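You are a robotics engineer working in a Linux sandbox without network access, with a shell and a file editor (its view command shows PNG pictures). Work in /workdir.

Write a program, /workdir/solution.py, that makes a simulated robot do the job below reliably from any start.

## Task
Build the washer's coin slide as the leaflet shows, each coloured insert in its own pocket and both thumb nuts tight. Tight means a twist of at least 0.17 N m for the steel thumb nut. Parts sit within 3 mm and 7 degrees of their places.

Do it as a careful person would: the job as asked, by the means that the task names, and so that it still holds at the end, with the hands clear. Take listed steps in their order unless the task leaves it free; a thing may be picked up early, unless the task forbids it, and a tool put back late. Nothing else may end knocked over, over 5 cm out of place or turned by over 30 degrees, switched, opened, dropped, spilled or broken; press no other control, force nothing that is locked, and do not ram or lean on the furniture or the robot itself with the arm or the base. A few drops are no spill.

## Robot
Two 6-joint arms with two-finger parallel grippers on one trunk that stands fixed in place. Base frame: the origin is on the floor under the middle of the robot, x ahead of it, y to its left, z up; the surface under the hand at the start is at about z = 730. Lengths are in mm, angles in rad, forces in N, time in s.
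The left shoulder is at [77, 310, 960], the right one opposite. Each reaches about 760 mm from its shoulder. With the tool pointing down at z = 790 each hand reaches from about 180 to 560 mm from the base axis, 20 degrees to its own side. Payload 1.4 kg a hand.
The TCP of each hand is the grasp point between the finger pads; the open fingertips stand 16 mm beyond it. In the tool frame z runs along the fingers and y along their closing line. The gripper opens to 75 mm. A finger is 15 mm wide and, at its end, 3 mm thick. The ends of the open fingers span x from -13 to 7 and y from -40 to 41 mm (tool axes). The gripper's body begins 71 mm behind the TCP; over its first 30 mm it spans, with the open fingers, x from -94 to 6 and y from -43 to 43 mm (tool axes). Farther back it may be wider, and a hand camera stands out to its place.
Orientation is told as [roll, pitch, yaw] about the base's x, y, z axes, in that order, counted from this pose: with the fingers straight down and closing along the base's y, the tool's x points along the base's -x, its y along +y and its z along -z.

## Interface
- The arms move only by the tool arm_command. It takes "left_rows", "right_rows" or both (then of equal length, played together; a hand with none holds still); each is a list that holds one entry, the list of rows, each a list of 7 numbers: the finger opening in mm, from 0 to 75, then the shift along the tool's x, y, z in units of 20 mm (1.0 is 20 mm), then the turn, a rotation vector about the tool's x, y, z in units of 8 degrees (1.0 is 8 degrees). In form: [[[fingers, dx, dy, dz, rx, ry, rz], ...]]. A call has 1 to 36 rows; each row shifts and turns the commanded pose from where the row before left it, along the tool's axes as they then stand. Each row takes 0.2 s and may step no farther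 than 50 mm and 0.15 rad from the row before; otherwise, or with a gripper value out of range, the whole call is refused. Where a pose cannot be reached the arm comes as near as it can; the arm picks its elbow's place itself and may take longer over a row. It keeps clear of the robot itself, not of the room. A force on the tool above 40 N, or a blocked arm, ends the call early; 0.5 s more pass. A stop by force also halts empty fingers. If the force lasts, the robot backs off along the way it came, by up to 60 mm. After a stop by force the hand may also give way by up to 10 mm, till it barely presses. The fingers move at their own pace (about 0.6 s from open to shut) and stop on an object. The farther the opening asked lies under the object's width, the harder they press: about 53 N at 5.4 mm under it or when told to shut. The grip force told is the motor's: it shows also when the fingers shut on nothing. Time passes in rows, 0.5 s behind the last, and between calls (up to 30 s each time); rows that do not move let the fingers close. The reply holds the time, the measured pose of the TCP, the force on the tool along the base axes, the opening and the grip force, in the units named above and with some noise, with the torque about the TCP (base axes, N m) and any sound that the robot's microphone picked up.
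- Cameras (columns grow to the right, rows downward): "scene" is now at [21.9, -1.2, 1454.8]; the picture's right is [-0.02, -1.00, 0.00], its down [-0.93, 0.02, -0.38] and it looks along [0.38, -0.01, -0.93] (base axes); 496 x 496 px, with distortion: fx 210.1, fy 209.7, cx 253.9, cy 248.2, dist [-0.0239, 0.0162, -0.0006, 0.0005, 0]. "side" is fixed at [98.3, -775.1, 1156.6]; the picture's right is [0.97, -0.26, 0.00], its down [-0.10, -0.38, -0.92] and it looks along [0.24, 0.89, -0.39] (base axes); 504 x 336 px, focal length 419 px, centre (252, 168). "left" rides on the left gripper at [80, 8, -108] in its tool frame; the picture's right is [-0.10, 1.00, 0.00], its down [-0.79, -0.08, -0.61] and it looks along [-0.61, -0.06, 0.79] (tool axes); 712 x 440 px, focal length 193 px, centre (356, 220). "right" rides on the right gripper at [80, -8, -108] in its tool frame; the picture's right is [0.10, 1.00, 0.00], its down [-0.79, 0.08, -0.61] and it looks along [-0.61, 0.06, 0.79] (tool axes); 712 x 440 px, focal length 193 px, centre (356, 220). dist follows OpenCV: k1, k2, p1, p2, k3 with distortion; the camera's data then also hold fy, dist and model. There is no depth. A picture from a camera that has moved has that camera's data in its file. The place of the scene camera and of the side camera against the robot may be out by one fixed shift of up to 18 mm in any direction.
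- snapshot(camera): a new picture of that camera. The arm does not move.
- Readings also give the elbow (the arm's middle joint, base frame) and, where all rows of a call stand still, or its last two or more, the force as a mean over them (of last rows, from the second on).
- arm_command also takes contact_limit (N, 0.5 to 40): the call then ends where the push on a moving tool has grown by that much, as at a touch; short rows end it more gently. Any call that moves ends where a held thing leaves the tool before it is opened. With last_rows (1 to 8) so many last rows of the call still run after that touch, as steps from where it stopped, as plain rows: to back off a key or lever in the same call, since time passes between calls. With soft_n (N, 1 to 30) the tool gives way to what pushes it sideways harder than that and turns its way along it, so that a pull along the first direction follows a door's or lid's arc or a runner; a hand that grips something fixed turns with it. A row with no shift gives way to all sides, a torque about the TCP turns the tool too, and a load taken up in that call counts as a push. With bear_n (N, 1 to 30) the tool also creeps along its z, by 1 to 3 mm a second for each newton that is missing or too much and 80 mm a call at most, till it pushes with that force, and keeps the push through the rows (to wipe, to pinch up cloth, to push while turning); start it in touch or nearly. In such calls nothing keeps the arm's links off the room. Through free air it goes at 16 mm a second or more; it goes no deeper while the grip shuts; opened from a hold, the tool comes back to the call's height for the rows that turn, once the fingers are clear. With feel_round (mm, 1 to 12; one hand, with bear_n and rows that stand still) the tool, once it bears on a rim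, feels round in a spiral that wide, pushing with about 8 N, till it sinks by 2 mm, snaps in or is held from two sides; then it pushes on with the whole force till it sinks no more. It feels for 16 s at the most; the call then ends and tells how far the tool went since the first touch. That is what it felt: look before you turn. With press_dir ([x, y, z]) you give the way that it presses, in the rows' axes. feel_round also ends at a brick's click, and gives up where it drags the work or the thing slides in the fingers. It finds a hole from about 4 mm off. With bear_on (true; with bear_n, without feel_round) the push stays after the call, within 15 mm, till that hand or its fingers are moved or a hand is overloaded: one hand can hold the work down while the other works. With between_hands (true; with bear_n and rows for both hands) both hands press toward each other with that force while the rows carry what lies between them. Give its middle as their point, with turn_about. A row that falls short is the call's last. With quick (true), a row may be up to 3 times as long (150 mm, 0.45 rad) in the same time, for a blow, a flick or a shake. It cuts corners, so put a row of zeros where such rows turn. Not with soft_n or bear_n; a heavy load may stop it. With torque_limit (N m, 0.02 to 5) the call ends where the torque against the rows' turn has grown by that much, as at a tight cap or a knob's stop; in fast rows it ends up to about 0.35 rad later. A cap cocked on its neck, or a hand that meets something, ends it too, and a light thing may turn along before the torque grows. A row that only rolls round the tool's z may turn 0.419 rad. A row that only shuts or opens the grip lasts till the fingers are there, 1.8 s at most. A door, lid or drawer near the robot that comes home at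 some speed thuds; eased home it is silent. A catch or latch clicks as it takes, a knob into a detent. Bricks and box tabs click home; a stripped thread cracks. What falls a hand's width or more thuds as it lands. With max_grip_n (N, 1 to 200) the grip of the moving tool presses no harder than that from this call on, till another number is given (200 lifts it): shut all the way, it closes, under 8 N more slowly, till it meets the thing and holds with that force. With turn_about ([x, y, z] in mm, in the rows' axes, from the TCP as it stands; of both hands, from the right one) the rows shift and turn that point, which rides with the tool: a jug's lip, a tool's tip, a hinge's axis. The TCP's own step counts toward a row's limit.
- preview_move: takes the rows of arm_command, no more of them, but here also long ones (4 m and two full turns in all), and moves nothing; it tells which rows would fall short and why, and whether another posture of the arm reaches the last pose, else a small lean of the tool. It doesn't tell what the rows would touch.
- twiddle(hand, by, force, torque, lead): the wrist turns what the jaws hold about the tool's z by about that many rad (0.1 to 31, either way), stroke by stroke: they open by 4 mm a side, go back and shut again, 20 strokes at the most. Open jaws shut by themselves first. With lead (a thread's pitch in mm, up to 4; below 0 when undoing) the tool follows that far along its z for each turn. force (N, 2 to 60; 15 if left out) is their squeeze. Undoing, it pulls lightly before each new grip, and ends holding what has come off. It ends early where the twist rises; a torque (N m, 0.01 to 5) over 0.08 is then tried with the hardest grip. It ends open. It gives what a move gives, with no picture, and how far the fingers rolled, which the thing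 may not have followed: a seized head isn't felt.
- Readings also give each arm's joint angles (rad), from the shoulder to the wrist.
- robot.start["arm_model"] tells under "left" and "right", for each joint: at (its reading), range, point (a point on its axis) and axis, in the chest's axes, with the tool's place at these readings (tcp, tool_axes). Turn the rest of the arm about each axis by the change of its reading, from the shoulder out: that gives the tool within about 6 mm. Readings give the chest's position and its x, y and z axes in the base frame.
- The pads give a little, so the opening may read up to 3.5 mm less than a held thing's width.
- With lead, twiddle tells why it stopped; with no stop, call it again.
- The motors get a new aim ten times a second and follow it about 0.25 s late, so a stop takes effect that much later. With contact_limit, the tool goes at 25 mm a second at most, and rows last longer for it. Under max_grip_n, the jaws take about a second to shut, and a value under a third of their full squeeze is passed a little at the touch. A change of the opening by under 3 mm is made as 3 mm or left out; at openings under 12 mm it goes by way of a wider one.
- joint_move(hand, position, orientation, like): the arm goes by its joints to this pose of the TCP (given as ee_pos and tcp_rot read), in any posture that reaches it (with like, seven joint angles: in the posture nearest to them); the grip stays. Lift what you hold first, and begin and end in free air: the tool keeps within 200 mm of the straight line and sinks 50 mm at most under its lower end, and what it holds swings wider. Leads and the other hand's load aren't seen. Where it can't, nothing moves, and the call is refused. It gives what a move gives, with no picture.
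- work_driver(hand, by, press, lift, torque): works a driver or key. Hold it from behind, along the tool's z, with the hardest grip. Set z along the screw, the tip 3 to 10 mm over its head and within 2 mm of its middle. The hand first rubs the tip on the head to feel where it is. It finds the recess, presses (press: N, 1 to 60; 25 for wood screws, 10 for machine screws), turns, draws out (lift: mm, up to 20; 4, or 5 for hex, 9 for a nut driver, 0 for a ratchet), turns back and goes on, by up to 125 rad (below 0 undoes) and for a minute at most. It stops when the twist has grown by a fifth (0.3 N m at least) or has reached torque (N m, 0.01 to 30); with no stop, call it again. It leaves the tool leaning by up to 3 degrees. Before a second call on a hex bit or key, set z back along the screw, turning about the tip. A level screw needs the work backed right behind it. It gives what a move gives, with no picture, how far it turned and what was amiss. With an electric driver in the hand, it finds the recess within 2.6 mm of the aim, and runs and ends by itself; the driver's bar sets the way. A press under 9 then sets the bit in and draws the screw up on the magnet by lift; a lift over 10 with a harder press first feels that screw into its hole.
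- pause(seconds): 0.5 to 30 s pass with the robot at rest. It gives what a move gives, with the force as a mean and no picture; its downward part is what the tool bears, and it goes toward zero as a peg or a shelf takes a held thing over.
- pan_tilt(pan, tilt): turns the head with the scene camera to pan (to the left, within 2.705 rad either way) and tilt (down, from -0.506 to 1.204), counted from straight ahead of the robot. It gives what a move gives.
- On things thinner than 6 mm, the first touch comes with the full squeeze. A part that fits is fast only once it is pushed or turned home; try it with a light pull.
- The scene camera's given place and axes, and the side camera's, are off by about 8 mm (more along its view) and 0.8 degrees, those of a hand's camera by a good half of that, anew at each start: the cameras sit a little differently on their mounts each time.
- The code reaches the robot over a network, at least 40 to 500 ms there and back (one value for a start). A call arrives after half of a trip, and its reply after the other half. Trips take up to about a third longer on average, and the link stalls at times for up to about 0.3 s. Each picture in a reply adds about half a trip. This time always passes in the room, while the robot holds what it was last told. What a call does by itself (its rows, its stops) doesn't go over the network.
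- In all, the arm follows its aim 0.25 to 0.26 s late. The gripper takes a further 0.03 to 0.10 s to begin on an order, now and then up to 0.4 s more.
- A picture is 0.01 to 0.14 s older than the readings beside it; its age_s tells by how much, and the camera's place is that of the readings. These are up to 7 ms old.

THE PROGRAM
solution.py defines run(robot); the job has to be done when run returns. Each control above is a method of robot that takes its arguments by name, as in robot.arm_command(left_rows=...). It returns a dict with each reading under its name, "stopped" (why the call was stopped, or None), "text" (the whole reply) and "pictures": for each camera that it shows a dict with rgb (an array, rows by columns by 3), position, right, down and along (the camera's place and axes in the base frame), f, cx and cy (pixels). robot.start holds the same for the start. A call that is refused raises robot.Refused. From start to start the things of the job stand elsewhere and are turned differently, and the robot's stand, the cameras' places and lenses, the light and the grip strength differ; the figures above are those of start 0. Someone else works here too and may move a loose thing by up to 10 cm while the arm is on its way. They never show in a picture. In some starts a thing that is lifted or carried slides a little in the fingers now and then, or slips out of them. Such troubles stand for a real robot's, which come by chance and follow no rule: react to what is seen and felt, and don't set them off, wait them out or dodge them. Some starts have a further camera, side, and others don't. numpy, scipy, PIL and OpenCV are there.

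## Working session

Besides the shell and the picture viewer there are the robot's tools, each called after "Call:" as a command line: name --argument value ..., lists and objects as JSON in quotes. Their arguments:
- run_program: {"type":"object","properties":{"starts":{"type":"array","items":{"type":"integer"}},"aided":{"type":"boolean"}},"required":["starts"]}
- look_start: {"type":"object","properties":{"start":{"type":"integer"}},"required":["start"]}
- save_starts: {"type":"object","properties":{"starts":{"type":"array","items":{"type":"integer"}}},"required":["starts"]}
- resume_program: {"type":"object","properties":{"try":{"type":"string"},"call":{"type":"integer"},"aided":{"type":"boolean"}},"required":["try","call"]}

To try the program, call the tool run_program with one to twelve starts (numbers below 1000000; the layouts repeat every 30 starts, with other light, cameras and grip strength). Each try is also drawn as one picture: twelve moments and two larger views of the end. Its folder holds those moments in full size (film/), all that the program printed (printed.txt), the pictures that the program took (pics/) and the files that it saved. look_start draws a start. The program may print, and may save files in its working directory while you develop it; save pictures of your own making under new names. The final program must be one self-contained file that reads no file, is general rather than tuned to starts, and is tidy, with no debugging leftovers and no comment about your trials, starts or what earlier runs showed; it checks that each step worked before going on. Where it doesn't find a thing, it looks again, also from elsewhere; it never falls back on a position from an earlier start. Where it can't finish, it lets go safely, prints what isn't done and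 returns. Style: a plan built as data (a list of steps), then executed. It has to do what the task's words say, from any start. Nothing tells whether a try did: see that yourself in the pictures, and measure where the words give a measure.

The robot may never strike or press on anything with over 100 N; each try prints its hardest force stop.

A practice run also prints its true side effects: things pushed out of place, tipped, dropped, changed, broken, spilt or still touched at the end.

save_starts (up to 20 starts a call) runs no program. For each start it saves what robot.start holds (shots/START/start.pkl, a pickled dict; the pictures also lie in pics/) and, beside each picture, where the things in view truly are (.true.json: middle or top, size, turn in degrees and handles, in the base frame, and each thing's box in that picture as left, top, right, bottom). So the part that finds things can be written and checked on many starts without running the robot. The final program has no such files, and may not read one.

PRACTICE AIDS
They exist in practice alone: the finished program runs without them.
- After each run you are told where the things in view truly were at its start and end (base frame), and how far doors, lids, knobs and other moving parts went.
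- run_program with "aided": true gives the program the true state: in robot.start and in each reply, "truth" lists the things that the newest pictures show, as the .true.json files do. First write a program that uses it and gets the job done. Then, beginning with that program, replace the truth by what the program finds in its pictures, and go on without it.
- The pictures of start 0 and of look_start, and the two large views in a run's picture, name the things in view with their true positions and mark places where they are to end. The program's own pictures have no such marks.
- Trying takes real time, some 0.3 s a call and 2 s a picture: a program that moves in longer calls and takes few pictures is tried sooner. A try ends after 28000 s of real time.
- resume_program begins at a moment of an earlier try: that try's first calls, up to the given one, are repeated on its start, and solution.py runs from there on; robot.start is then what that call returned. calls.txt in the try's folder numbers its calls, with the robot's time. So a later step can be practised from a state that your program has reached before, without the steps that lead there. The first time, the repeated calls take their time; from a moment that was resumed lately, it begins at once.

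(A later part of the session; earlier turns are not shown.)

```bash
cd /workdir && cat src/d_vision.py src/f_views.py
```

```text
# ---------------------------------------------------------------- pictures

class Picture:
    """A picture with the pose of its camera: as told by the robot, and as worked out in the work frame."""

    numbers = itertools.count()

    def __init__(self, data):
        self.number = next(self.numbers)
        self.rgb = np.ascontiguousarray(data["rgb"])
        self.focal = np.array([data["f"], data.get("fy", data["f"])], float)
        self.centre = np.array([data["cx"], data["cy"]]) - 0.5
        self.distortion = data.get("dist")
        u, _, v = np.linalg.svd(np.column_stack([data["right"], data["down"], data["along"]]))
        self.told = pose(data["position"], u @ v)
        self.pose = self.told
        self.free = np.ones(self.rgb.shape[:2], np.uint8)
        self.thin_edges, self.wood = None, np.zeros(3)

    def pixels(self, local):
        """Where points given in the camera's own axes show."""
        flat = local[..., :2] / np.maximum(local[..., 2:], 1.0)
        if self.distortion is not None:
            r2 = np.minimum((flat * flat).sum(-1, keepdims=True), 3.0)
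            flat = flat * (1 + self.distortion[0] * r2 + self.distortion[1] * r2 * r2)
        return flat * self.focal + self.centre

    def project(self, points):
        return self.pixels((points - self.pose[:3, 3]) @ self.pose[:3, :3])

    def shows(self, pixels):
        return pick(self.free, pixels, cv2.INTER_NEAREST) > 0

    def around(self, point, radius):
        """The cut-out that shows a ball about the point, with its scale there in pixels per mm."""
        cut = copy.copy(self)
        corners = self.project(point + radius * np.array(list(product((-1, 1), repeat=3))))
        size = np.array(self.rgb.shape[1::-1])
        low = np.clip(corners.min(0) - 6, 0, size - 12).astype(int)
        high = np.clip(corners.max(0) + 6, low + 12, size).astype(int)
        cut.rgb, cut.free = (np.ascontiguousarray(a[low[1]:high[1], low[0]:high[0]]) for a in (self.rgb, self.free))
        cut.centre, cut.thin_edges = self.centre - low, None
        cut.scale = self.focal[0] / max((point - self.pose[:3, 3]) @ self.pose[:3, 2], 60)
        return cut

    def tints(self, pixels):
        """Redness, blueness and brightness at the pixels, against the board's wood."""
        r, g, b = np.moveaxis(np.log(pick(self.rgb, pixels).astype(np.float32) + 10), -1, 0)
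        return np.stack([r - g, b - g, g], -1) - self.wood

    def grain(self, blur):
        """Twice the direction across the picture's edges, as two channels, smeared over blur pixels."""
        if self.thin_edges is None:
            image = cv2.GaussianBlur(np.sqrt(255 * self.rgb.astype(np.float32) + 2000), (0, 0), 0.7)
            gx, gy = (cv2.Sobel(image, -1, dx, 1 - dx, scale=0.125) for dx in (1, 0))
            doubled = np.dstack([(gx * gx - gy * gy).sum(2), 2 * (gx * gy).sum(2)])
            size, angle = cv2.cartToPolar(doubled[..., 0].copy(), doubled[..., 1].copy())
            rows, columns = np.indices(size.shape, np.float32)
            dx, dy = np.cos(angle / 2), np.sin(angle / 2)
            ridge = np.all([size >= cv2.remap(size, columns + s * dx, rows + s * dy, cv2.INTER_LINEAR)
                            for s in (-1, 1)], 0)
            self.thin_edges = (doubled * (ridge * self.free / (size + 25))[..., None]).astype(np.float16)
        return cv2.GaussianBlur(self.thin_edges.astype(np.float32), (0, 0), blur) * (2.5 * blur)

    def mask(self, bodies, margin):
        """Rules out the parts of the picture that bodies, posed in the camera's axes, fill."""
        self.free = np.zeros_like(self.free)
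        self.free[margin:-margin, margin:-margin] = 1
        for shape, T in bodies:
            for _, corners, _, _ in shape.solids:
                fill(self.free, self, apply(T, corners), margin)


def fill(image, picture, corners, margin, nearest=8.0):
    """Blanks what a convex solid covers; its corners are in the camera's axes."""
    ahead, behind = corners[corners[:, 2] >= nearest], corners[corners[:, 2] < nearest]
    if len(ahead):
        cuts = [a + (b - a) * (a[2] - nearest) / (a[2] - b[2]) for a in ahead for b in behind]
        outline = cv2.convexHull(np.round(picture.pixels(np.vstack([ahead] + cuts))).astype(np.int32))
        cv2.fillConvexPoly(image, outline, 0)
        cv2.polylines(image, [outline], True, 0, 2 * margin + 1)


def pick(image, pixels, interpolation=cv2.INTER_LINEAR):
    """The image's values at pixels (..., 2); zero outside it."""
    flat = np.asarray(pixels, np.float32).reshape(-1, 2)
    padded = np.zeros((len(flat) // 256 + 1, 256, 2), np.float32)
    padded.reshape(-1, 2)[:len(flat)] = flat
    values = np.concatenate([cv2.remap(image, padded[i:i + 16384], None, interpolation)
                             for i in range(0, len(padded), 16384)])
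    return values.reshape((-1,) + image.shape[2:])[:len(flat)].reshape(np.shape(pixels)[:-1] + image.shape[2:])


class Outline:
    """The bits of a body's edges that one picture shows."""

    def __init__(self, picture, shape, T, others=(), reach=np.inf):
        eye = picture.pose[:3, 3]
        rows = shape.seen_from(apply(inv(T), eye))
        points = apply(T, rows[:, :3])
        keep = picture.shows(picture.project(points)) & (np.linalg.norm(points - eye, axis=1) < reach)
        for other, place in others:
            back = inv(place)
            keep[keep] = ~other.hides(apply(back, points[keep]), apply(back, eye), 0.7)
        self.picture, self.rows, self.share = picture, rows[keep], keep.mean()

    def template(self, T):
        """The bits of edge as points, with the grain that each should lie on, weighted by its length."""
        points = apply(T, self.rows[:, :3])
        along = (self.picture.project(points + 0.1 * self.rows[:, 3:6] @ T[:3, :3].T) - self.picture.project(points)) * 10
        x, y = unit(along).T
        return points, np.c_[y * y - x * x, -2 * x * y] * np.linalg.norm(along, axis=1, keepdims=True) * self.rows[:, 6:]

    def measure(self, T, pivot, spread):
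        """Looks for the edges near where they should be.

        Gives the pixels that each bit moves per unit of a twist of the body, how far off it is, its weight,
        and the length of edge that it stands for."""
        picture, camera = self.picture, self.picture.pose
        points = apply(T, self.rows[:, :3])
        local = (points - camera[:3, 3]) @ camera[:3, :3]
        pixels = picture.pixels(local)
        along = (picture.pixels(local + 0.1 * self.rows[:, 3:6] @ T[:3, :3].T @ camera[:3, :3]) - pixels) * 10
        extent = np.minimum(1.0, np.linalg.norm(along, axis=1) * self.rows[:, 6] / 2.5)
        along = unit(along)
        normal = np.c_[-along[:, 1], along[:, 0]]
        offset, strength = nearest_edge(picture.rgb, pixels, normal, along, spread)
        depth = np.maximum(local[:, 2:], 1.0)
        slope = np.c_[normal, -(normal * local[:, :2]).sum(1, keepdims=True) / depth] * picture.focal[0] / depth
        slope = slope @ camera[:3, :3].T
        weight = extent * np.minimum(strength / 20, 1) / (1 + (offset / (1.5 * spread)) ** 2) ** 2
        return np.c_[slope, np.cross(points - pivot, slope)], offset, weight, extent


def nearest_edge(rgb, pixels, normal, along, spread):
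    """Offset along the normal, and strength, of the likeliest step in colour near each pixel."""
    reach = math.ceil(max(2.5, 2.5 * spread))
    offsets = np.arange(-reach - 1, reach + 1.1, 0.5)
    line = pixels[:, None] + offsets[:, None] * normal[:, None]
    profile = sum(pick(rgb, line + s * along[:, None], cv2.INTER_CUBIC).astype(np.float32) for s in (-0.9, 0, 0.9))
    step = np.linalg.norm(profile[:, 2:] - profile[:, :-2], axis=2) / 3
    middle, offsets = step[:, 1:-1], offsets[2:-2]
    peak = (middle > step[:, 2:]) & (middle >= step[:, :-2]) & (middle > 5)
    score = peak * np.sqrt(middle) * np.exp(-0.5 * (offsets / (1.3 * spread)) ** 2)
    rows, best = np.arange(len(pixels)), score.argmax(1)
    a, b, c = step[rows, best], step[rows, best + 1], step[rows, best + 2]
    found = score[rows, best] > 0
    return found * (offsets[best] + 0.25 * (a - c) / np.minimum(a - 2 * b + c, -1e-6)), found * b


EDGE_NOISE = 0.9


def edge_equations(sightings, pivot, spread):
    """Normal equations of a twist that all the (outline, pose) pairs share, and the share of edge that fits."""
    J, offset, weight, extent = (np.concatenate(x) for x in
                                 zip(*(outline.measure(T, pivot, spread) for outline, T in sightings)))
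    weighted = J.T * weight / max(EDGE_NOISE, spread) ** 2 / (1 + weight.sum() / len(sightings) / 150)
    return weighted @ J, weighted @ offset, (weight.sum() + 5) / (extent.sum() + 14)


def spreads(widest):
    """Search widths in pixels, narrowing from the widest."""
    return [s for s in (8, 6, 4.5, 3.3, 2.4, 1.7, 1.2) if s <= widest] + [0.9, 0.6, 0.6]


def align_camera(picture, bodies, others, expected, doubt):
    """Moves the picture's camera so that the bodies' edges fit; doubt is the covariance of its expected pose."""
    pivot, prior = picture.pose[:3, 3].copy(), np.linalg.inv(doubt)
    for k, spread in enumerate(spreads(np.clip(2 * pixel_doubt(picture, doubt), 1.7, 3.3))):
        if k == 0 or (k % 3 == 0 and spread > 1):
            sightings = [(Outline(picture, shape, T, others + [b for b in bodies if b[1] is not T], 480), T)
                         for shape, T in bodies]
        H, b, fit = edge_equations(sightings, pivot, spread)
        step = np.linalg.solve(H + prior, -b - prior @ twist_between(picture.pose, expected, pivot))
        picture.pose = nudged(picture.pose, step, pivot)
    return H, -b - H @ step, fit


RANDOM = np.random.default_rng(0)


def climb(score, spread, rounds=14, count=300):
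    """Random search for the vector that scores best, from zero, first within about the given spread."""
    mean, root = np.zeros(len(spread)), np.diag(spread)
    for _ in range(rounds):
        tried = mean + RANDOM.standard_normal((count, len(spread))) @ root.T
        scores = score(tried)
        elite = tried[np.argsort(-scores)[:count // 8]]
        root = np.linalg.cholesky(0.75 * np.cov(elite.T) + 0.25 * root @ root.T)
        mean = elite.mean(0)
    return mean, scores.max()


def twisted(points, twists, pivot):
    """The points under each of the twists."""
    turns = Rotation.from_rotvec(twists[:, 3:]).as_matrix().astype(np.float32)
    return (points - pivot).astype(np.float32) @ turns.swapaxes(1, 2) + (pivot + twists[:, None, :3]).astype(np.float32)


# ---------------------------------------------------------------- finding the board

def inside(points, bounds, margin=0.0):
    x, y = points[..., 0], points[..., 1]
    return (x > bounds[0] + margin) & (x < bounds[1] - margin) & (y > bounds[2] + margin) & (y < bounds[3] - margin)


def board_pattern():
    """Points on the table, the board and the housing, with how warm and how green each should look."""
    coarse = np.array(list(product(np.arange(-251, 160, 17.0), np.arange(-436, 390, 17.0), [0.0])))
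    fine = np.array(list(product(np.arange(-75, 76, 10.0), np.arange(-152, 125, 10.0), [7.9])))
    points = np.vstack([coarse[~inside(coarse, PLINTH, -15)], fine])
    board, plinth, steel = inside(points, BOARD), inside(points, PLINTH), inside(points, HOUSING)
    points[:, 2] = np.select([steel, plinth, board], [FLOOR_Z, 7.9, 0], TABLE_Z)
    return points, np.c_[board & ~plinth, plinth & ~steel].astype(np.float32)


def match_board(picture, twists):
    """How well the colours of the board's pattern, under each twist of the work frame, agree with the picture."""
    if not hasattr(picture, "hues"):
        r, g, b = np.log(cv2.GaussianBlur(picture.rgb.astype(np.float32), (0, 0), 1.5) + 12).transpose(2, 0, 1)
        picture.hues = np.dstack([r - b, np.maximum(g - r - np.median(g - r), 0), picture.free.astype(np.float32)])
    points, expected = board_pattern()
    seen = pick(picture.hues, picture.project(twisted(points, twists, np.zeros(3))))
    weight = seen[..., 2:] / (seen[..., 2:].sum(1, keepdims=True) + 1e-6)
    a, b = (x - (weight * x).sum(1, keepdims=True) for x in (seen[..., :2], expected))
    agreement = (weight * a * b).sum(1) / np.sqrt((weight * a * a).sum(1) * (weight * b * b).sum(1) + 1e-9)
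    return agreement @ [0.7, 0.3] * np.minimum(seen[..., 2].mean(1) * 5, 1)


def locate_board(picture):
    """Pose of the work frame in the base frame, from the head's picture, and how well it agrees."""
    picture.pose = pose([-480, 0, -BOARD_HEIGHT]) @ picture.told
    grid = np.array(list(product(range(-200, 201, 25), range(-350, 351, 25), [0], [0], [0], (-0.2, 0, 0.2))), float)
    best = grid[np.concatenate([match_board(picture, part) for part in np.array_split(grid, 6)]).argmax()]
    step, agreement = climb(lambda v: match_board(picture, best + v @ LEVEL), [15, 15, 0.08], 8, 120)
    return pose([480, 0, BOARD_HEIGHT]) @ nudged(np.eye(4), best + step @ LEVEL, np.zeros(3)), agreement


def pixel_doubt(picture, doubt):
    return picture.focal[0] * math.sqrt(np.trace(doubt[:3, :3]) / 220 ** 2 + np.trace(doubt[3:, 3:])) / 1.6


def rough_camera_pose(picture, doubt):
    """Brings a hand camera's pose near enough for the edges to be fitted."""
    start, root, found = picture.pose, np.linalg.cholesky(doubt), np.zeros(6)
    lever = np.eye(6)
    lever[:3, 3:] = np.cross(np.eye(3), -start[:3, 3]).T
    to_twist, width = -(lever @ root).T, pixel_doubt(picture, doubt)
    for blur in (b for b in (9.0, 4.5, 2.2) if b < width):
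        points, expected = Outline(picture, FIXTURE, np.eye(4), reach=480).template(np.eye(4))
        keep = slice(None, None, len(points) // 400 + 1)
        points, expected, grain, now = points[keep], expected[keep], picture.grain(blur), found
        expected = (expected / (np.linalg.norm(expected, axis=1).sum() + 1e-9)).astype(np.float32).ravel()

        def score(v):
            seen = np.clip(pick(grain, picture.project(twisted(points, v @ to_twist, np.zeros(3)))), -1, 1)
            hues = match_board(picture, v @ to_twist) if blur > 8 else 0
            return seen.reshape(len(v), -1) @ expected + hues - 0.004 * ((now + v) ** 2).sum(1)

        step = climb(score, np.full(6, min(1.0, 3 * blur / width)), 12, 240)[0]
        found = found + step
        picture.pose = inv(nudged(np.eye(4), step @ to_twist, np.zeros(3))) @ picture.pose


def locate_fingers(pictures, mount, opening):
    """Where the camera truly sits on the gripper, from the still outline of the fingers in several pictures."""
    blend = copy.copy(pictures[0])
    grey = np.mean([p.rgb.mean(2) for p in pictures], 0)
    blend.rgb = np.repeat(np.sqrt(255 * grey).astype(np.uint8)[..., None], 3, 2)
    blend.pose, blend.free = mount, np.ones_like(blend.free)
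    outline = Outline(blend, gripper_shape(opening), np.eye(4))
    outline.rows = gripper_shape(opening).edges[:, :7]
    points, pivot = outline.rows[:, :3], mount[:3, 3]
    along = unit(blend.project(points + outline.rows[:, 3:6]) - blend.project(points))
    outward = np.c_[along[:, 1], -along[:, 0]] * -np.sign(points[:, 1:2])
    tips = np.where(points[:, 2] > 11, 3.0, 1.0)
    spread, found = np.r_[[5.0] * 3, [0.008] * 3], np.zeros(6)
    for blur, share in ((3.0, 1.0), (1.0, 0.3)):
        image = cv2.GaussianBlur(np.log(grey + 5).astype(np.float32), (0, 0), blur)

        def score(v):
            pixels = blend.project(twisted(points, -found - v, pivot))
            contrast = pick(image, pixels + blur * outward) - pick(image, pixels - blur * outward)
            return contrast @ tips / tips.sum() - 0.002 * (((found + v) / spread) ** 2).sum(1)

        found = found + climb(score, share * spread)[0]
    blend.pose, prior = nudged(mount, found, pivot), np.diag(spread ** -2)
    for width in spreads(1.2):
        H, b, fit = edge_equations([(outline, np.eye(4))], pivot, width)
        step = np.linalg.solve(H + prior, -b - prior @ twist_between(blend.pose, mount, pivot))
        blend.pose = nudged(blend.pose, step, pivot)
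    return twist_between(blend.pose, mount, pivot), H, fit


# ---------------------------------------------------------------- choosing where to look from

def sight_lines(cameras, points, sample, terrain, near=170):
    """Direction from each camera to each point, and how sharply it shows there (0 where it is hidden)."""
    rays = (points - cameras[:, None, :3, 3]).astype(np.float32)
    local = rays @ cameras[:, :3, :3].astype(np.float32)
    distance = np.linalg.norm(rays, axis=2)
    visible = sample.shows(sample.pixels(local)) & (local[..., 2] > 0.5 * distance)
    directions = rays / distance[..., None]
    for back in (22, 32, 45, 65):
        passing = points.astype(np.float32) - back * directions
        visible &= terrain.heights[cells(passing)] < passing[..., 2]
    return directions, visible * np.minimum(-1.6 * directions[..., 2], 1) / np.maximum(distance / near, 1) ** 3


def choose_views(arm, terrain, points, pictures, count, lowest):
    """Tool poses whose pictures add most to what the given ones show of the points.

    With no list of pictures, each view is to show all the points, well within its frame."""
    foot, poses = arm.model.foot, []
    low, high = points[:, :2].min(0) - [160, 110], points[:, :2].max(0) + [20, 110]
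    turns = np.array([tool_turn(yaw, tilt) for yaw, tilt in product((-1.4, -0.7, 0, 0.7, 1.4), (-0.3, 0.05, 0.4, 0.7))])
    for x, y, z in product(np.arange(low[0], high[0], 40), np.arange(low[1], high[1], 40), (lowest, lowest + 45)):
        poses.append(np.tile(pose([x, y, z]), (len(turns), 1, 1)))
        poses[-1][:, :3, :3] = rz(math.atan2(y - foot[1], x - foot[0])) @ turns
    poses = np.concatenate(poses)
    q, room = arm.model.reach(poses)
    good = (room > 0.12) & (q[:, 0] < 1.0) & (q[:, 2] < 2.65)
    good[good] = terrain.depth(poses[good], gripper_points(FULL_OPENING), 2) < -0.4 * lowest
    poses, q = poses[good], q[good]
    if not len(poses):
        return []
    sample = Picture(arm.robot.start["pictures"][arm.hand])
    sample.mask([(gripper_shape(FULL_OPENING), inv(arm.model.mount))], 40 if pictures is None else 16)
    near = min(170, lowest + 65)
    directions, sharpness = sight_lines(poses @ arm.model.mount, points, sample, terrain, near)
    known = np.tile(0.03 * np.eye(3), (len(points), 1, 1))

    def take_in(d, s):
        known[:] += s[:, None, None] * (np.eye(3) - d[:, :, None] * d[:, None, :])

    for picture in pictures or []:
        take_in(*(x[0] for x in sight_lines(picture.pose[None], points, picture, terrain, near)))
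    chosen = []
    for _ in range(count):
        doubt = np.linalg.inv(known).astype(np.float32)
        along = (directions.swapaxes(0, 1) @ doubt * directions.swapaxes(0, 1)).sum(2).T
        gain = np.log1p(sharpness * (np.trace(doubt, axis1=1, axis2=2) - along)).sum(1)
        novelty = np.min([np.linalg.norm(q - q[k], axis=1) for k in chosen] + [np.full(len(q), 1.5)], 0)
        chosen.append((gain * (novelty + (0.3 if pictures is None else 3))).argmax())
        if pictures is not None:
            take_in(directions[chosen[-1]], sharpness[chosen[-1]])
    ordered, last = [], arm.q
    while chosen:
        ordered.append(chosen.pop(np.abs(q[chosen] - last).max(1).argmin()))
        last = q[ordered[-1]]
    return list(poses[ordered])
```

```bash
cd /workdir && cat src/e_arm.py
```

```text
# ---------------------------------------------------------------- what the readings mean

LINK_WEIGHTS = np.array([11.8, 9.8, 4.4, 3.9, 7.4])
NO_LOAD = 0.0, np.zeros(3)


def weight_torques(hand, q, load):
    """The torques (N m) on the joints from the arm's own weight, and from a load (N, point on the tool)."""
    T, points, axes = chain(hand, q)
    centres = np.vstack([(points[1:4] + points[2:5]) / 2, apply(T, [[-44, 0, -146], [-40, 0, -90], load[1]])])
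    levers = np.triu((np.cross(centres - points[:, None], -UP) * axes[:, None]).sum(2), -1) / 1000
    return levers[:, :5] @ LINK_WEIGHTS, levers[:, 5] * load[0]


class Calibration:
    """Where an arm's tool and camera truly are in the work frame, learnt from the camera's pictures.

    Its errors are: a twist of the arm's foot, a twist of the camera's mount, and for each joint
    an offset and a sag under torque. A stance is the joint angles and the torques on them."""

    SPREAD = np.r_[[20] * 3, [0.03] * 3, [4.5] * 3, [0.008] * 3, [0.05] * 6, [0.001, 0.002, 0.003, 0.01, 0.01, 0.01]]
    SLOP = np.diag(np.r_[[0.35] * 3, [0.0012] * 3] ** 2)
    HEADING_SLOP = 0.0015
    FINGER_SLOP = np.diag(np.r_[[1.0] * 3, [0.003] * 3] ** 2)

    def __init__(self, hand, board, fingers=(np.zeros(6), np.zeros((6, 6)))):
        self.hand, self.board = hand, board
        self.sightings = {}
        self.fingers = fingers[0], np.linalg.solve(np.eye(6) + fingers[1] @ self.FINGER_SLOP, fingers[1])
        self.adopt(0 * self.SPREAD)
        self.solve()

    def adopt(self, errors):
        self.errors, self.offsets = errors, errors[12:18]
        self.foot = apply(inv(self.board), [60.0, 300.0 * SIDE[self.hand], 960.0])
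        self.base, self.local = nudged(inv(self.board), errors[:6], self.foot), HOME
        self.mount = nudged(CAMERA_MOUNT[self.hand], errors[6:12], CAMERA_MOUNT[self.hand][:3, 3])

    def stance(self, q, load):
        return q, sum(weight_torques(self.hand, q, load))

    def tool(self, stance):
        return self.local @ self.base @ forward(self.hand, stance[0] + self.offsets + self.errors[18:] * stance[1])

    def camera(self, stance):
        """The camera's pose, and how it twists with each of the errors."""
        q, torques = stance
        T, points, axes = chain(self.hand, q + self.offsets + self.errors[18:] * torques)
        T, points, axes = self.base @ T, apply(self.base, points), axes @ self.base[:3, :3].T
        camera = T @ self.mount
        foot = np.eye(6)
        foot[:3, 3:] = np.cross(np.eye(3), camera[:3, 3] - self.foot - self.errors[:3]).T
        joints = np.vstack([np.cross(axes, camera[:3, 3] - points).T, axes.T])
        return camera, np.hstack([foot, np.kron(np.eye(2), T[:3, :3]), joints, joints * torques])

    def expect(self, stance):
        """The camera's pose and its covariance."""
        camera, J = self.camera(stance)
        return camera, J @ self.covariance @ J.T + 2 * self.slop(J)

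    def slop(self, J):
        return self.SLOP + np.outer(J[:, 12], J[:, 12]) * self.HEADING_SLOP ** 2

    def trust(self, picture):
        """For as long as the arm stays near, its tool is taken to be where this picture shows it."""
        self.local = picture.pose @ inv(self.camera(picture.stance)[0])

    def learn(self, picture, H, b):
        """Takes in where a picture shows the camera to be: H and b are the normal equations at that pose."""
        soften = np.linalg.inv(np.eye(6) + H @ self.slop(self.camera(picture.stance)[1]))
        self.sightings[picture.number] = picture.stance, picture.pose, soften @ H, soften @ b
        self.solve()

    def solve(self):
        for _ in range(3):
            H = np.diag(self.SPREAD ** -2)
            b = -H @ self.errors
            H[6:12, 6:12] += self.fingers[1]
            b[6:12] += self.fingers[1] @ (self.fingers[0] - self.errors[6:12])
            for stance, seen, own_H, own_b in self.sightings.values():
                camera, J = self.camera(stance)
                miss = twist_between(camera, seen, seen[:3, 3])
                trust = 1 / (1 + miss @ own_H @ miss / 30) if len(self.sightings) > 4 and _ else 1
                H += trust * J.T @ own_H @ J
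                b += trust * J.T @ (own_b - own_H @ miss)
            self.covariance = np.linalg.inv(H)
            self.adopt(self.errors + self.covariance @ b)

    def reach(self, poses):
        """Rough joint readings for tool poses, and the room that they leave to the joints' limits."""
        return inverse(self.hand, inv(self.local @ self.base) @ poses, self.offsets)

    def aim(self, T, load):
        q, torques = self.stance(self.reach(T)[0], load)
        return q - self.errors[18:] * torques


# ---------------------------------------------------------------- moving an arm
# Friction stops each joint short of its command, by a lag that grows with the torque that the joint bears.

IDLE_LAGS = np.array([[-11, -8, -8, -12, -13, -13], [10, 4, 4, 13, 13, 12]]) / 1000
LOAD_LAGS = np.array([[0, -2.6, -2.2, -5.5, -18, 0], [0, 1.9, 1.6, 4.5, 16, 0]]) / 1000
PLAY = np.array([3.4, 1.5, 0.8, 1.0, 2.0, 1.3]) / 1000
STEP_NOISE = np.array([1.7, 3.0, 7.0, 3.5, 2.0, 2.0]) / 1000
STIFFNESS = np.array([80.0, 80.0, 80.0, 5.0, 5.0, 5.0])
LATE_ROWS = np.array([0.0, 0.0, 0.0, 1.1, 1.1, 1.1])
READING_WEIGHTS = np.r_[[0.15] * 3, [0.0007] * 3] ** -2
JOINT_SETS = np.array(list(product((0, 1), repeat=6)))[1:]
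TRACE = []


class Arm:
    """Moves one arm in the work frame."""

    def __init__(self, robot, hand):
        self.robot, self.hand = robot, hand
        self.model = Calibration(hand, pose([480, 0, BOARD_HEIGHT]))
        self.opening, self.load, self.held = FULL_OPENING, NO_LOAD, None
        self.wood = np.zeros(3)
        self.extra_lags, self.usual_fit = np.zeros((2, 6)), 0.6
        self.command, self.q = None, np.full(6, 9.0)
        self.read(robot.start)

    def read(self, reply):
        self.reply, self.width = reply, reply[self.hand + "_gripper_width"]
        q = np.array(reply[self.hand + "_joint angles"])[[0, 1, 3, 4, 5, 6]]
        turn = Rotation.from_euler("xyz", reply[self.hand + "_tcp_rot"]).as_matrix() @ TOOL_DOWN
        self.refine(q, pose(reply[self.hand + "_ee_pos"], turn))

    def refine(self, q, told):
        """Works out the joint angles from their readings, a reading of the tool's pose and the motors' play."""
        J = jacobian(self.hand, q)
        miss, weighted = twist_between(told, forward(self.hand, q), told[:3, 3]), J.T * READING_WEIGHTS
        self.reading = q + np.linalg.solve(weighted @ J + READING_WEIGHTS[-1] * np.eye(6), weighted @ miss)
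        lean = np.zeros(6)
        if self.command is not None:
            back, forth = self.lags(q)
            lean = np.clip((2 * (self.command - self.reading) - back - forth) / (forth - back), -1.2, 1.2)
            lean[0] = math.tanh(3 * lean[0])
        heading, self.q = self.q[0], self.reading - PLAY * lean
        if abs(self.reading[0] - heading) < PLAY[0] + 0.0004:
            self.q[0] = heading

    def lags(self, q):
        """The lag of each joint, going backward and forward."""
        own, borne = weight_torques(self.hand, q, self.load)
        return IDLE_LAGS + LOAD_LAGS * np.abs(own + borne) - borne / STIFFNESS + self.extra_lags

    def stance(self):
        return self.model.stance(self.q, self.load)

    def tool(self):
        return self.model.tool(self.stance())

    def recommand(self):
        """Gives the arm a fresh command where it stands, so that the command is known again."""
        self.extra_lags -= self.extra_lags.mean(0)
        self.command = np.clip(self.q + self.lags(self.q).mean(0), JOINT_LOW + 0.01, JOINT_HIGH - 0.01)
        T = forward(self.hand, self.command)
        angles = Rotation.from_matrix(T[:3, :3] @ TOOL_DOWN).as_euler("xyz")
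        self.read(self.robot.joint_move(hand=self.hand, position=T[:3, 3].tolist(), orientation=angles.tolist(),
                                        like=np.insert(self.command, 2, 0).tolist()))

    def span(self, a, b):
        """The length of a step between joint angles, in rows of the greatest size."""
        speed = jacobian(self.hand, (a + b) / 2) @ (b - a)
        return max(np.linalg.norm(speed[:3]) / 48, np.linalg.norm(speed[3:]) / 0.143, np.abs(b - a).max() / 0.25)

    def send(self, commands, **options):
        """Plays a list of joint commands; tells whether all of them ran."""
        rows, last = [], self.command
        for q in np.clip(commands, JOINT_LOW + 0.002, JOINT_HIGH - 0.002):
            poses = [forward(self.hand, x) for x in np.linspace(last, q, int(self.span(last, q)) + 2)]
            for step in (inv(a) @ b for a, b in zip(poses, poses[1:])):
                rows.append(np.r_[self.opening, step[:3, 3] / 20, rotvec(step[:3, :3]) / (8 * DEG)].round(6).tolist())
            last = q
        self.command = last
        for first in range(0, len(rows), 36):
            reply = self.robot.arm_command(**{self.hand + "_rows": [rows[first:first + 36]]}, **options)
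            if reply["stopped"] or any("out of reach" in key for key in reply):
                self.command = None
                break
        self.read(reply)
        return self.command is not None

    def follow(self, way, pace, rest=2):
        """Leads the joints along a way, by about pace mm a row; joints that stay are left slack."""
        if self.command is None:
            self.recommand()
        way = np.vstack([self.q, way])
        lengths = np.cumsum([0] + [48 * self.span(a, b) + 1e-6 for a, b in zip(way, way[1:])])
        count = int(lengths[-1] / pace) + 2
        count += 2 * (pace > 12)
        speeds = np.minimum(np.minimum(np.arange(count) + 1, (np.arange(count)[::-1] + 1) ** 2 * min(1, 9 / pace)), 2.4)
        path = np.array([np.interp(np.cumsum(speeds) / speeds.sum() * lengths[-1], lengths, x) for x in way.T]).T
        commands, sense, reached = [], np.zeros(6), self.q
        for q, step in zip(path, np.diff(np.vstack([self.q, path]), axis=0)):
            moving = np.abs(q - reached) > 0.0006
            sense, reached = np.where(moving, np.sign(q - reached), sense), np.where(moving, q, reached)
            back, forth = self.lags(q)
            held = q + (back + forth) / 2 + sense * (forth - back) / 2
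            commands.append(held + LATE_ROWS * step)
        return self.send(commands + [held] * rest)

    def learn_lags(self, start, end):
        """Takes in how far the joints stopped from the end of a gentle move in free air."""
        asked = np.sign(end - start) * (np.abs(end - start) > 0.001)
        surprise = np.clip(end - self.q, -0.012, 0.012) * (asked != 0)
        surprise = np.where(np.abs(self.q - start) > 0.0012, surprise, surprise + 0.002 * asked)
        self.extra_lags += surprise * (0.35 + 0.15 * asked * [[-1], [1]])

    def line(self, goal, pace=8.0, free=True):
        """Moves the tool straight to a pose."""
        start, q = self.tool(), self.q
        twist = twist_between(goal, start, start[:3, 3])
        way = [self.model.aim(nudged(start, s * twist, start[:3, 3]), self.load) for s in np.arange(1, 7) / 6]
        done = self.follow(way, pace)
        if done and free:
            self.learn_lags(q, way[-1])
        return done

    def miss(self, goal, point):
        """The twist from the tool to the goal, about a point given in the tool's axes."""
        T = self.tool()
        return twist_between(goal, T, apply(T, point))

    def nudge(self, goal, point, tolerances, free=True, pace=3.5):
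        """A short, fine move of a point on the tool, made with those joints that add the least noise."""
        T, start = self.tool(), self.q
        J = np.kron(np.eye(2), self.model.base[:3, :3]) @ jacobian(self.hand, self.q + self.model.offsets)
        J[:3] += np.cross(J[3:].T, T[:3, :3] @ point).T
        J, miss = J / tolerances[:, None], self.miss(goal, point) / tolerances
        A = J * JOINT_SETS[:, None]
        steps = np.linalg.solve(A.swapaxes(1, 2) @ A + 30 * np.eye(6), (miss @ A)[..., None])[..., 0]
        costs = ((steps @ J.T - miss) ** 2).sum(1) + 0.7 * ((A * STEP_NOISE) ** 2).sum((1, 2))
        end = start + steps[costs.argmin()]
        done = self.follow([end], pace, 3)
        if done and free:
            self.learn_lags(start, end)
        return done

    def settle(self, goal, point, tolerances, tries=6):
        """Nudges till the point is within the tolerances (x, y, z and three turns) of its place."""
        for left in range(tries, -1, -1):
            TRACE.append(self.miss(goal, point))
            if np.abs(self.miss(goal, point) / tolerances).max() < 1:
                return True
            if not left or not self.nudge(goal, point, tolerances):
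                return False

    def travel(self, goal, terrain, clearance=15.0):
        """Goes to a tool pose by the joints, rising over whatever is in the way."""
        self.model.local = HOME
        start, end = self.model.reach(np.array([self.tool(), goal]))[0]
        poses = np.array([self.model.base @ forward(self.hand, q + self.model.offsets)
                          for q in np.linspace(start, end, int(2.5 * self.span(start, end)) + 3)])
        needed = poses[:, 2, 3] + terrain.depth(poses, self.points(), 2) + clearance
        level = np.linspace(poses[0, 2, 3], poses[-1, 2, 3], len(poses))
        needed = np.max([np.pad(needed, 2, "edge")[k:k + len(poses)] for k in range(5)] + [level], 0)
        poses[:, 2, 3] = np.minimum(np.maximum.accumulate(needed), np.maximum.accumulate(needed[::-1])[::-1])
        return self.follow([self.model.aim(T, self.load) for T in list(poses) + [goal]], 36.0)

    def snapshot(self):
        """A picture of the hand's camera, posed as the readings suggest."""
        picture = Picture(self.robot.snapshot(camera=self.hand)["pictures"][self.hand])
        self.refine(self.reading, picture.told @ inv(CAMERA_MOUNT[self.hand]))
        picture.hand, picture.stance, picture.opening = self.hand, self.stance(), round(self.width)
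        picture.wood = self.wood
        return picture

    def grip(self, opening, **options):
        self.opening = opening
        self.read(self.robot.arm_command(**{self.hand + "_rows": [[[opening] + [0] * 6] * 2]}, **options))

    def carried(self):
        """The pose of the held part in the tool's axes."""
        return self.model.mount @ self.held.in_view

    def points(self):
        """Points over the gripper and what it holds, to be kept clear of things."""
        points = gripper_points(round(self.width if self.held else max(self.opening, self.width)))
        if self.held:
            load = apply(self.carried(), self.held.kind.points)
            points = np.vstack([points, np.c_[load, np.zeros(len(load))]])
        return points
```

```bash
cd /workdir && cat src/g_find.py src/h_bench.py
```

```text
# ---------------------------------------------------------------- finding parts

def locate_leaflet(pictures):
    """Pose of the leaflet, whose paper is brighter than what lies around it."""
    corners, following = LEAFLET_OUTLINE, np.roll(LEAFLET_OUTLINE, -1, 0)
    border = np.linspace(corners, following, 14)[1:-1]
    inward = unit(np.roll(following, -1, 0) - following)

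    def contrast(places, gap):
        pairs = np.array([border + gap * inward, border - gap * inward]).reshape(-1, 3)
        total, points = 0, twisted(pairs, places @ LEVEL, np.zeros(3)).reshape(len(places), 2, -1, 3)
        for picture in pictures:
            pixels = picture.project(points)
            light = np.log(pick(picture.rgb, pixels).min(-1) + 10.0)
            total += (np.clip(light[:, 0] - light[:, 1], -0.3, 0.3) * picture.shows(pixels).all(1)).sum(1)
        return total

    grid = np.array(list(product(range(100, 300, 14), range(-200, 201, 16), np.arange(-0.24, 0.25, 0.08))))
    place = grid[contrast(grid, 12).argmax()]
    place = place + climb(lambda v: contrast(place + v, 5), [8, 10, 0.04], 8, 100)[0]
    return pose([*place[:2], 0], rz(place[2]))


def best_pictures(pictures, point, terrain, count):
    """The pictures that show a point best, from different sides."""
    lines = [sight_lines(p.pose[None], point[None], p, terrain, 110) for p in pictures]
    directions, sharpness = np.array([d[0, 0] for d, _ in lines]), np.array([s[0, 0] for _, s in lines]) ** 0.6
    chosen = []
    while len(chosen) < count and sharpness.max() > 0:
        k = sharpness.argmax()
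        chosen.append(pictures[k])
        sharpness = sharpness * np.minimum(np.linalg.norm(directions - directions[k], axis=1) / 0.6, 1)
    return chosen


def clearances(kind, T, heights):
    points = apply(T, kind.points)
    return points[:, 2] - heights[cells(points)]


def levelled(kind, T):
    """The nearest pose in which the part could lie on a level surface."""
    up = T[2, :3]
    if kind.is_round:
        out = unit([up[0] + 1e-9, up[1], 0])
        options = [UP, -UP] + [rest[2, 2] * UP + math.hypot(*rest[2, :2]) * out for rest, _ in kind.rests]
    else:
        options = np.vstack([np.eye(3), -np.eye(3)])
    nearest = T[:3, :3] @ max(options, key=lambda v: v @ up)
    axis = np.cross(nearest, UP)
    return nudged(T, np.r_[0, 0, 0, unit(axis) * math.asin(np.linalg.norm(axis))], apply(T, kind.middle))


class Closeup:
    """What several pictures show around one place; poses of a kind of part are tried against them."""

    def __init__(self, kind, pictures, point, reach, others, terrain, colour_weight=0.5):
        self.kind, self.point, self.reach, self.heights = kind, point, reach, terrain.supports
        self.cuts = [picture.around(point, 0.8 * kind.radius + reach) for picture in pictures]
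        self.others, self.colour_weight = others, colour_weight
        self.grains = {}

    def outlines(self, T):
        outlines = (Outline(cut, self.kind.shape, T, self.others) for cut in self.cuts)
        return [outline for outline in outlines if len(outline.rows) > 3]

    def scorer(self, T, blur, outlines):
        """A function that tells how well the edges fit under twists of the pose T; blur is in mm."""
        terms, pivot, total = [], apply(T, self.kind.middle), 1e-6
        for outline in outlines:
            cut = outline.picture
            if (cut, blur) not in self.grains:
                self.grains[cut, blur] = np.clip(cut.grain(max(blur * cut.scale, 0.8)), -1, 1)
            points, expected = outline.template(T)
            step = len(points) // 90 + 1
            terms.append((cut, points[::step], step * expected[::step].astype(np.float32).ravel()))
            total += np.linalg.norm(expected, axis=1).sum() / max(outline.share, 0.5) ** 0.5

        def score(twists):
            return sum((pick(self.grains[cut, blur], cut.project(twisted(points, twists, pivot)))
                       .reshape(len(twists), -1) @ expected for cut, points, expected in terms),
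                       np.zeros(len(twists))) / total

        return score

    def tint(self, T, outlines):
        middle = apply(T, self.kind.middle)
        return np.median([np.median(o.picture.tints(o.picture.project(0.6 * apply(T, o.rows[:, :3]) + 0.4 * middle)), 0)
                          for o in outlines], 0)

    def sweep(self, rest, headings):
        """The best place and heading for a part that lies in one way."""
        kind, step = self.kind, max(2.4, self.kind.radius / 12)
        side = np.arange(-self.reach, self.reach + 0.1, step)
        shifts = np.array([[x, y, 0] for x, y in product(side, side) if math.hypot(x, y) < 1.15 * self.reach])
        found = []
        for heading in np.linspace(0, headings, int(headings * kind.radius / (2.6 * step)) + 1, endpoint=False):
            T = pose(self.point, rz(heading) @ rest) @ pose(-kind.middle)
            points = apply(T, kind.points)
            low = points[points[:, 2] < points[:, 2].min() + 3]
            ground = self.heights[cells(low[::len(low) // 24 + 1] + shifts[:, None])] - points[:, 2].min()
            levels = np.c_[ground.max(1), ground.mean(1)].T
            T[2, 3] += levels[1].mean()
            twists = np.zeros((2, len(shifts), 6))
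            twists[..., :2], twists[..., 2] = shifts[:, :2], levels - levels[1].mean()
            twists = np.vstack([twists[0], twists[1][levels[0] > levels[1] + 1.5]])
            scores = self.scorer(T, 0.8 * step, self.outlines(T))(twists)
            found.append((scores.max(), pose(twists[scores.argmax(), :3]) @ T))
        return sorted(found, key=lambda x: -x[0])

    def home_in(self, T, spread):
        """Improves a pose that may be off by about spread mm."""
        while spread > 1.2:
            scale = np.r_[spread, spread, 0.7 * spread, [1.2 * spread / self.kind.radius] * 3]
            score = self.scorer(T, round(0.7 * spread, 1), self.outlines(T))
            step = climb(lambda v: score(v) - 0.003 * ((v / scale) ** 2).sum(1), scale, 7, 100)[0]
            T, spread = nudged(T, step, apply(T, self.kind.middle)), spread / 2.2
        return T

    def align(self, T, doubt, widest=1.7, start=None):
        """Fits the edges; T is the expected pose and doubt its covariance."""
        pivot, prior, found = apply(T, self.kind.middle), np.linalg.inv(doubt), T if start is None else start
        for k, spread in enumerate(spreads(widest)):
            if k % 3 == 0:
                outlines = self.outlines(found)
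            if not outlines:
                return Part(self.kind, T, doubt)
            H, b, _ = edge_equations([(outline, found) for outline in outlines], pivot, spread)
            found = nudged(found, np.linalg.solve(H + prior, b - prior @ twist_between(found, T, pivot)), pivot)
        part = Part(self.kind, found, np.linalg.inv(H + prior))
        part.edge_fit, part.tint = self.scorer(found, 0.5, outlines)(np.zeros((1, 6)))[0], self.tint(found, outlines)
        part.fit = part.edge_fit * self.kind.likeness(part.tint) ** self.colour_weight
        return part

    def rest(self, T):
        """Fits the pose of a part that lies on something, level if the pictures agree."""
        kind = self.kind
        free = self.align(T, np.diag(np.r_[[2.0] * 3, [2.5 / kind.radius] * 3] ** 2))
        level = levelled(kind, free.T)
        gaps = clearances(kind, level, self.heights)
        level[2, 3] -= gaps[gaps > -4.5].min(initial=20)
        if np.linalg.norm(apply(level, kind.points) - apply(free.T, kind.points), axis=1).max() < 4.5:
            flat = self.align(level, np.diag(np.r_[2, 2, 0.1, np.array([0.1, 0.1, 2.5]) / kind.radius] ** 2))
            if flat.fit > 0.9 * free.fit:
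                return flat
        gaps = clearances(kind, free.T, self.heights)
        free.fit *= 0.95 * np.mean(gaps > -2.5) ** 2 / (1 + (max(gaps.min() - 2, 0) / 3) ** 2)
        return free

    def either_way(self, part):
        """The part, or the turn of it that fits better; on the board, parts seldom stand on their heads."""
        def merit(option):
            return option.fit * (1.6 if option.T[2, 2] > 0.85 and option.middle()[2] > 4 else 1)

        return max([part] + [self.rest(part.T @ turn) for turn in self.kind.lookalikes], key=merit)

    def search(self):
        """The likeliest pose of a part here."""
        found = sorted((x for rest in self.kind.rests for x in self.sweep(*rest)[:2]), key=lambda x: -x[0])
        spread = max(2.4, self.kind.radius / 12)
        parts = [self.rest(self.home_in(T, spread)) for score, T in found[:3] if score >= 0.85 * found[0][0]]
        return max(parts, key=lambda part: part.fit, default=Part(self.kind, HOME))


def loose_edges(picture, bodies, printed):
    """How densely the picture shows edges that neither the known bodies nor the printed sheets account for."""
    unexplained = np.ones_like(picture.free)
    for outline in printed:
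        fill(unexplained, picture, apply(inv(picture.pose), outline), 3)
    for shape, T in bodies:
        rows = shape.seen_from(apply(inv(T), picture.pose[:3, 3]))
        ends = apply(T, rows[:, None, :3] + rows[:, None, 3:6] * rows[:, None, 6:] * [[-0.6], [0.6]])
        ends = ends[((ends - picture.pose[:3, 3]) @ picture.pose[:3, 2]).min(1) > 20]
        cv2.polylines(unexplained, list(np.round(picture.project(ends)).astype(np.int32)), False, 0, 3)
    strength = np.linalg.norm(picture.grain(0.4), axis=2)
    picture.thin_edges = None
    return cv2.GaussianBlur(unexplained * np.clip(4 * strength - 1.8, 0, 1), (0, 0), 4)


class Clues:
    """Colours and loose edges that the pictures show just over the surfaces of a region."""

    STEP = 4.0

    def __init__(self, pictures, bounds, bodies, printed, terrain):
        axes = [np.arange(*bounds[k:k + 2], self.STEP) for k in (0, 2)]
        self.pictures, self.size = pictures, (len(axes[0]), len(axes[1]))
        self.points = raised(np.array(list(product(*axes))), 0)
        self.points[:, 2] = terrain.heights[cells(self.points)] + 7
        self.tints = np.array([p.tints(p.project(self.points)) for p in pictures])
        self.edges = np.sqrt([pick(loose_edges(p, bodies, printed), p.project(self.points)) for p in pictures])

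    def places(self, kind, terrain):
        """Where a part of a kind may lie, the likeliest place first."""
        weights = np.array([sight_lines(p.pose[None], self.points, p, terrain)[1][0] for p in self.pictures]) ** 0.6
        vacant = self.points[:, 2] > terrain.heights[cells(self.points)]
        weights *= vacant * (self.points[:, 2] < 80) / (weights.sum(0) + 0.1)
        colour, edges = (cv2.GaussianBlur((weights * x).sum(0).reshape(self.size), (0, 0), kind.radius / 3.5 / self.STEP)
                         for x in (kind.likeness(self.tints), self.edges))
        promise = colour ** (1 + (kind.radius > 50)) * edges ** 2
        peaks = np.flatnonzero((promise >= cv2.dilate(promise, np.ones((5, 5), np.uint8))) & (promise > 0))
        return self.points[peaks[np.argsort(-promise.ravel()[peaks])]]


# ---------------------------------------------------------------- what is known of the bench

class Unfinished(Exception):
    """The job can't go on."""



SCATTER = (-260.0, 170.0, -410.0, 380.0)
SURPRISE = np.diag(np.r_[[6.0] * 3, [0.012] * 3] ** 2)
FIXTURE_HEIGHTS = height_map([(FIXTURE, HOME)])
UNEXPLORED = [(Shape(50.0).box(*SCATTER, 0, 45, edges=()), HOME)]
UNEXPLORED += [(LEAFLET, pose([135, y, TABLE_Z])) for y in (-80, 80)]


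def spots(bounds, step, height):
    """A grid of points at a height over the fixture."""
    points = np.array(list(product(np.arange(*bounds[:2], step), np.arange(*bounds[2:], step), [height])), float)
    points[:, 2] += FIXTURE_HEIGHTS[cells(points)]
    return points


LOG = []


def overlap(a, b):
    return any(p.kind.shape.holds(apply(inv(p.T) @ q.T, 0.7 * q.kind.points + 0.3 * q.kind.middle), -1).any()
               for p, q in ((a, b), (b, a)))


class Bench:
    """The arms, the parts and the pictures of them, all in the work frame."""

    def __init__(self, robot):
        self.robot = robot
        self.arms = [Arm(robot, hand) for hand in SIDE]
        self.parts, self.pictures, self.obstacles = [], [], UNEXPLORED
        self.printed = [raised(rectangle(*label[:4]), label[4]) for label in LABELS]
        self.active = None

    def bodies(self, *left_out):
        return [(FIXTURE, HOME)] + [part.body() for part in self.parts if part.resting and part not in left_out]

    def terrain(self, *left_out):
        deck = (DECK, inv(self.arms[0].model.board))
        return Terrain(height_map(self.bodies(*left_out)[1:] + self.obstacles + [deck], FIXTURE_HEIGHTS))

    def park(self, arm):
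        """Takes an arm out to its own side."""
        place = pose([230, 480 * SIDE[arm.hand], 960], tool_turn(0.8 * SIDE[arm.hand]))
        arm.travel(arm.model.base @ place, self.terrain(), 40)
        self.active = None

    def use(self, arm):
        """Only one arm is over the board at a time."""
        if self.active not in (None, arm):
            self.park(self.active)
        self.active = arm

    def find_board(self, data):
        board, agreement = locate_board(Picture(data))
        for arm in self.arms:
            arm.model = Calibration(arm.hand, board)
        return agreement

    def localise(self, arm, picture, caution=2.0):
        """Fits a picture's camera to the fixture, and lets the arm's calibration learn from it."""
        expected, doubt = arm.model.expect(picture.stance)
        gripper = [(gripper_shape(picture.opening), inv(arm.model.mount))]
        picture.mask(gripper + ([(arm.held.kind.shape, arm.held.in_view)] if arm.held else []), 4)
        best = 0.3, expected, None
        for handicap, wide in ((0, caution * doubt), (0.08, caution * doubt + SURPRISE)):
            picture.pose = expected
            rough_camera_pose(picture, wide)
            H, b, fit = align_camera(picture, [(FIXTURE, HOME)], self.bodies()[1:], expected, wide)
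            best = max(best, (fit - handicap, picture.pose, (H, b)), key=lambda x: x[0])
            if fit > 0.85 * arm.usual_fit:
                break
        (picture.fit, picture.pose, equations), picture.thin_edges = best, None
        picture.mask(gripper, 2)
        if equations:
            arm.model.learn(picture, *equations)

    def tour(self, arm, views):
        self.use(arm)
        terrain, pictures, arm.opening = self.terrain(), [], FULL_OPENING
        for view in views:
            arm.travel(view, terrain, 30)
            pictures.append(arm.snapshot())
        return pictures

    def calibrate(self, arm):
        """Shows the fixture to an arm's camera from several postures."""
        features = np.vstack([spots(PLINTH, 35, 3), spots(BOARD, 110, 3)])
        pictures = []
        for lowest in (165, 190, 150):
            pictures += self.tour(arm, choose_views(arm, self.terrain(), features, None, 5, lowest))
            twist, H, _ = locate_fingers(pictures, CAMERA_MOUNT[arm.hand], FULL_OPENING)
            for _ in range(3):
                arm.model = Calibration(arm.hand, arm.model.board, (twist, H))
                for k in RANDOM.permutation(len(pictures)):
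                    self.localise(arm, pictures[k], 3.0)
                fits = np.sort([picture.fit for picture in pictures])
                if fits[len(fits) // 4] > 0.45:
                    arm.usual_fit = np.median(fits)
                    return pictures
        raise Unfinished("the %s hand's camera did not recognise the housing" % arm.hand)

    def admit(self, found, missing, least):
        """Takes the best of the found parts for those that are missing."""
        for part in sorted(found, key=lambda p: -p.fit):
            if part.kind in missing and part.fit > least and not any(overlap(part, p) for p in self.parts):
                missing.remove(part.kind)
                self.parts.append(part)

    def discover(self, wanted, bounds, pictures, hints=()):
        """Searches a region of the pictures for parts of the wanted kinds; gives the kinds still missing."""
        missing, found, clues = list(wanted), [], None
        for kind in dict.fromkeys(wanted):
            terrain = self.terrain()
            clues = clues or Clues(pictures, bounds, self.bodies(), self.printed, terrain)
            places = [point for other, point in hints if other is kind] + list(clues.places(kind, terrain))
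            for k, point in enumerate(places[:wanted.count(kind) + 12]):
                closeup = Closeup(kind, best_pictures(pictures, point, terrain, 6), point, max(16, kind.radius / 2.5),
                                  self.bodies(), terrain)
                part = closeup.search()
                if part.fit > 0.14:
                    found.append(closeup.either_way(part))
                LOG.append((kind, point, k, part))
                self.admit([p for p in found if p.kind is kind], missing, max(0.42 - 0.025 * k, 0.3))
                if kind not in missing:
                    break
            if kind.radius > 50:
                clues = None
        self.admit(found, missing, 0.15)
        return missing

    def survey(self, arm, points, known, count, lowest):
        """New pictures of the points, from places that add to the known pictures."""
        pictures = self.tour(arm, choose_views(arm, self.terrain(), points, known, count, lowest))
        for picture in pictures:
            self.localise(arm, picture)
        return pictures

    def balance_colours(self, arm, pictures):
        """Colours are judged against the board's wood, as the same camera shows it."""
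        points = spots(BOARD, 12, 0)
        points = points[~inside(points, PLINTH, -10)]
        arm.wood += np.median(np.vstack([p.tints(p.project(points)[p.shows(p.project(points))]) for p in pictures]), 0)

    def explore(self, wanted):
        """Finds the board, calibrates the arms and looks for the parts."""
        self.find_board(self.robot.start["pictures"]["scene"])
        for arm in self.arms:
            self.park(arm)
        self.find_board(self.robot.snapshot(camera="scene")["pictures"]["scene"])
        for arm in self.arms:
            pictures, points = self.calibrate(arm), spots(SCATTER, 30, 12)
            points = points[points[:, 1] * SIDE[arm.hand] > -60]
            pictures += self.survey(arm, points, self.pictures + pictures, 7, 105)
            for picture in pictures:
                self.localise(arm, picture)
            self.balance_colours(arm, pictures)
            self.pictures += pictures
        leaflet, deck = locate_leaflet(self.pictures), inv(self.arms[0].model.board)
        self.obstacles = [(LEAFLET, leaflet)]
        self.printed += [apply(leaflet, LEAFLET.solids[0][1]), apply(deck, DECK.solids[0][1]),
                         raised(rectangle(-600, TABLE[0], -900, 900), TABLE_Z)]
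        return self.discover(wanted, SCATTER, self.pictures, [(PLATE, np.r_[HOLDER, 21])])
```

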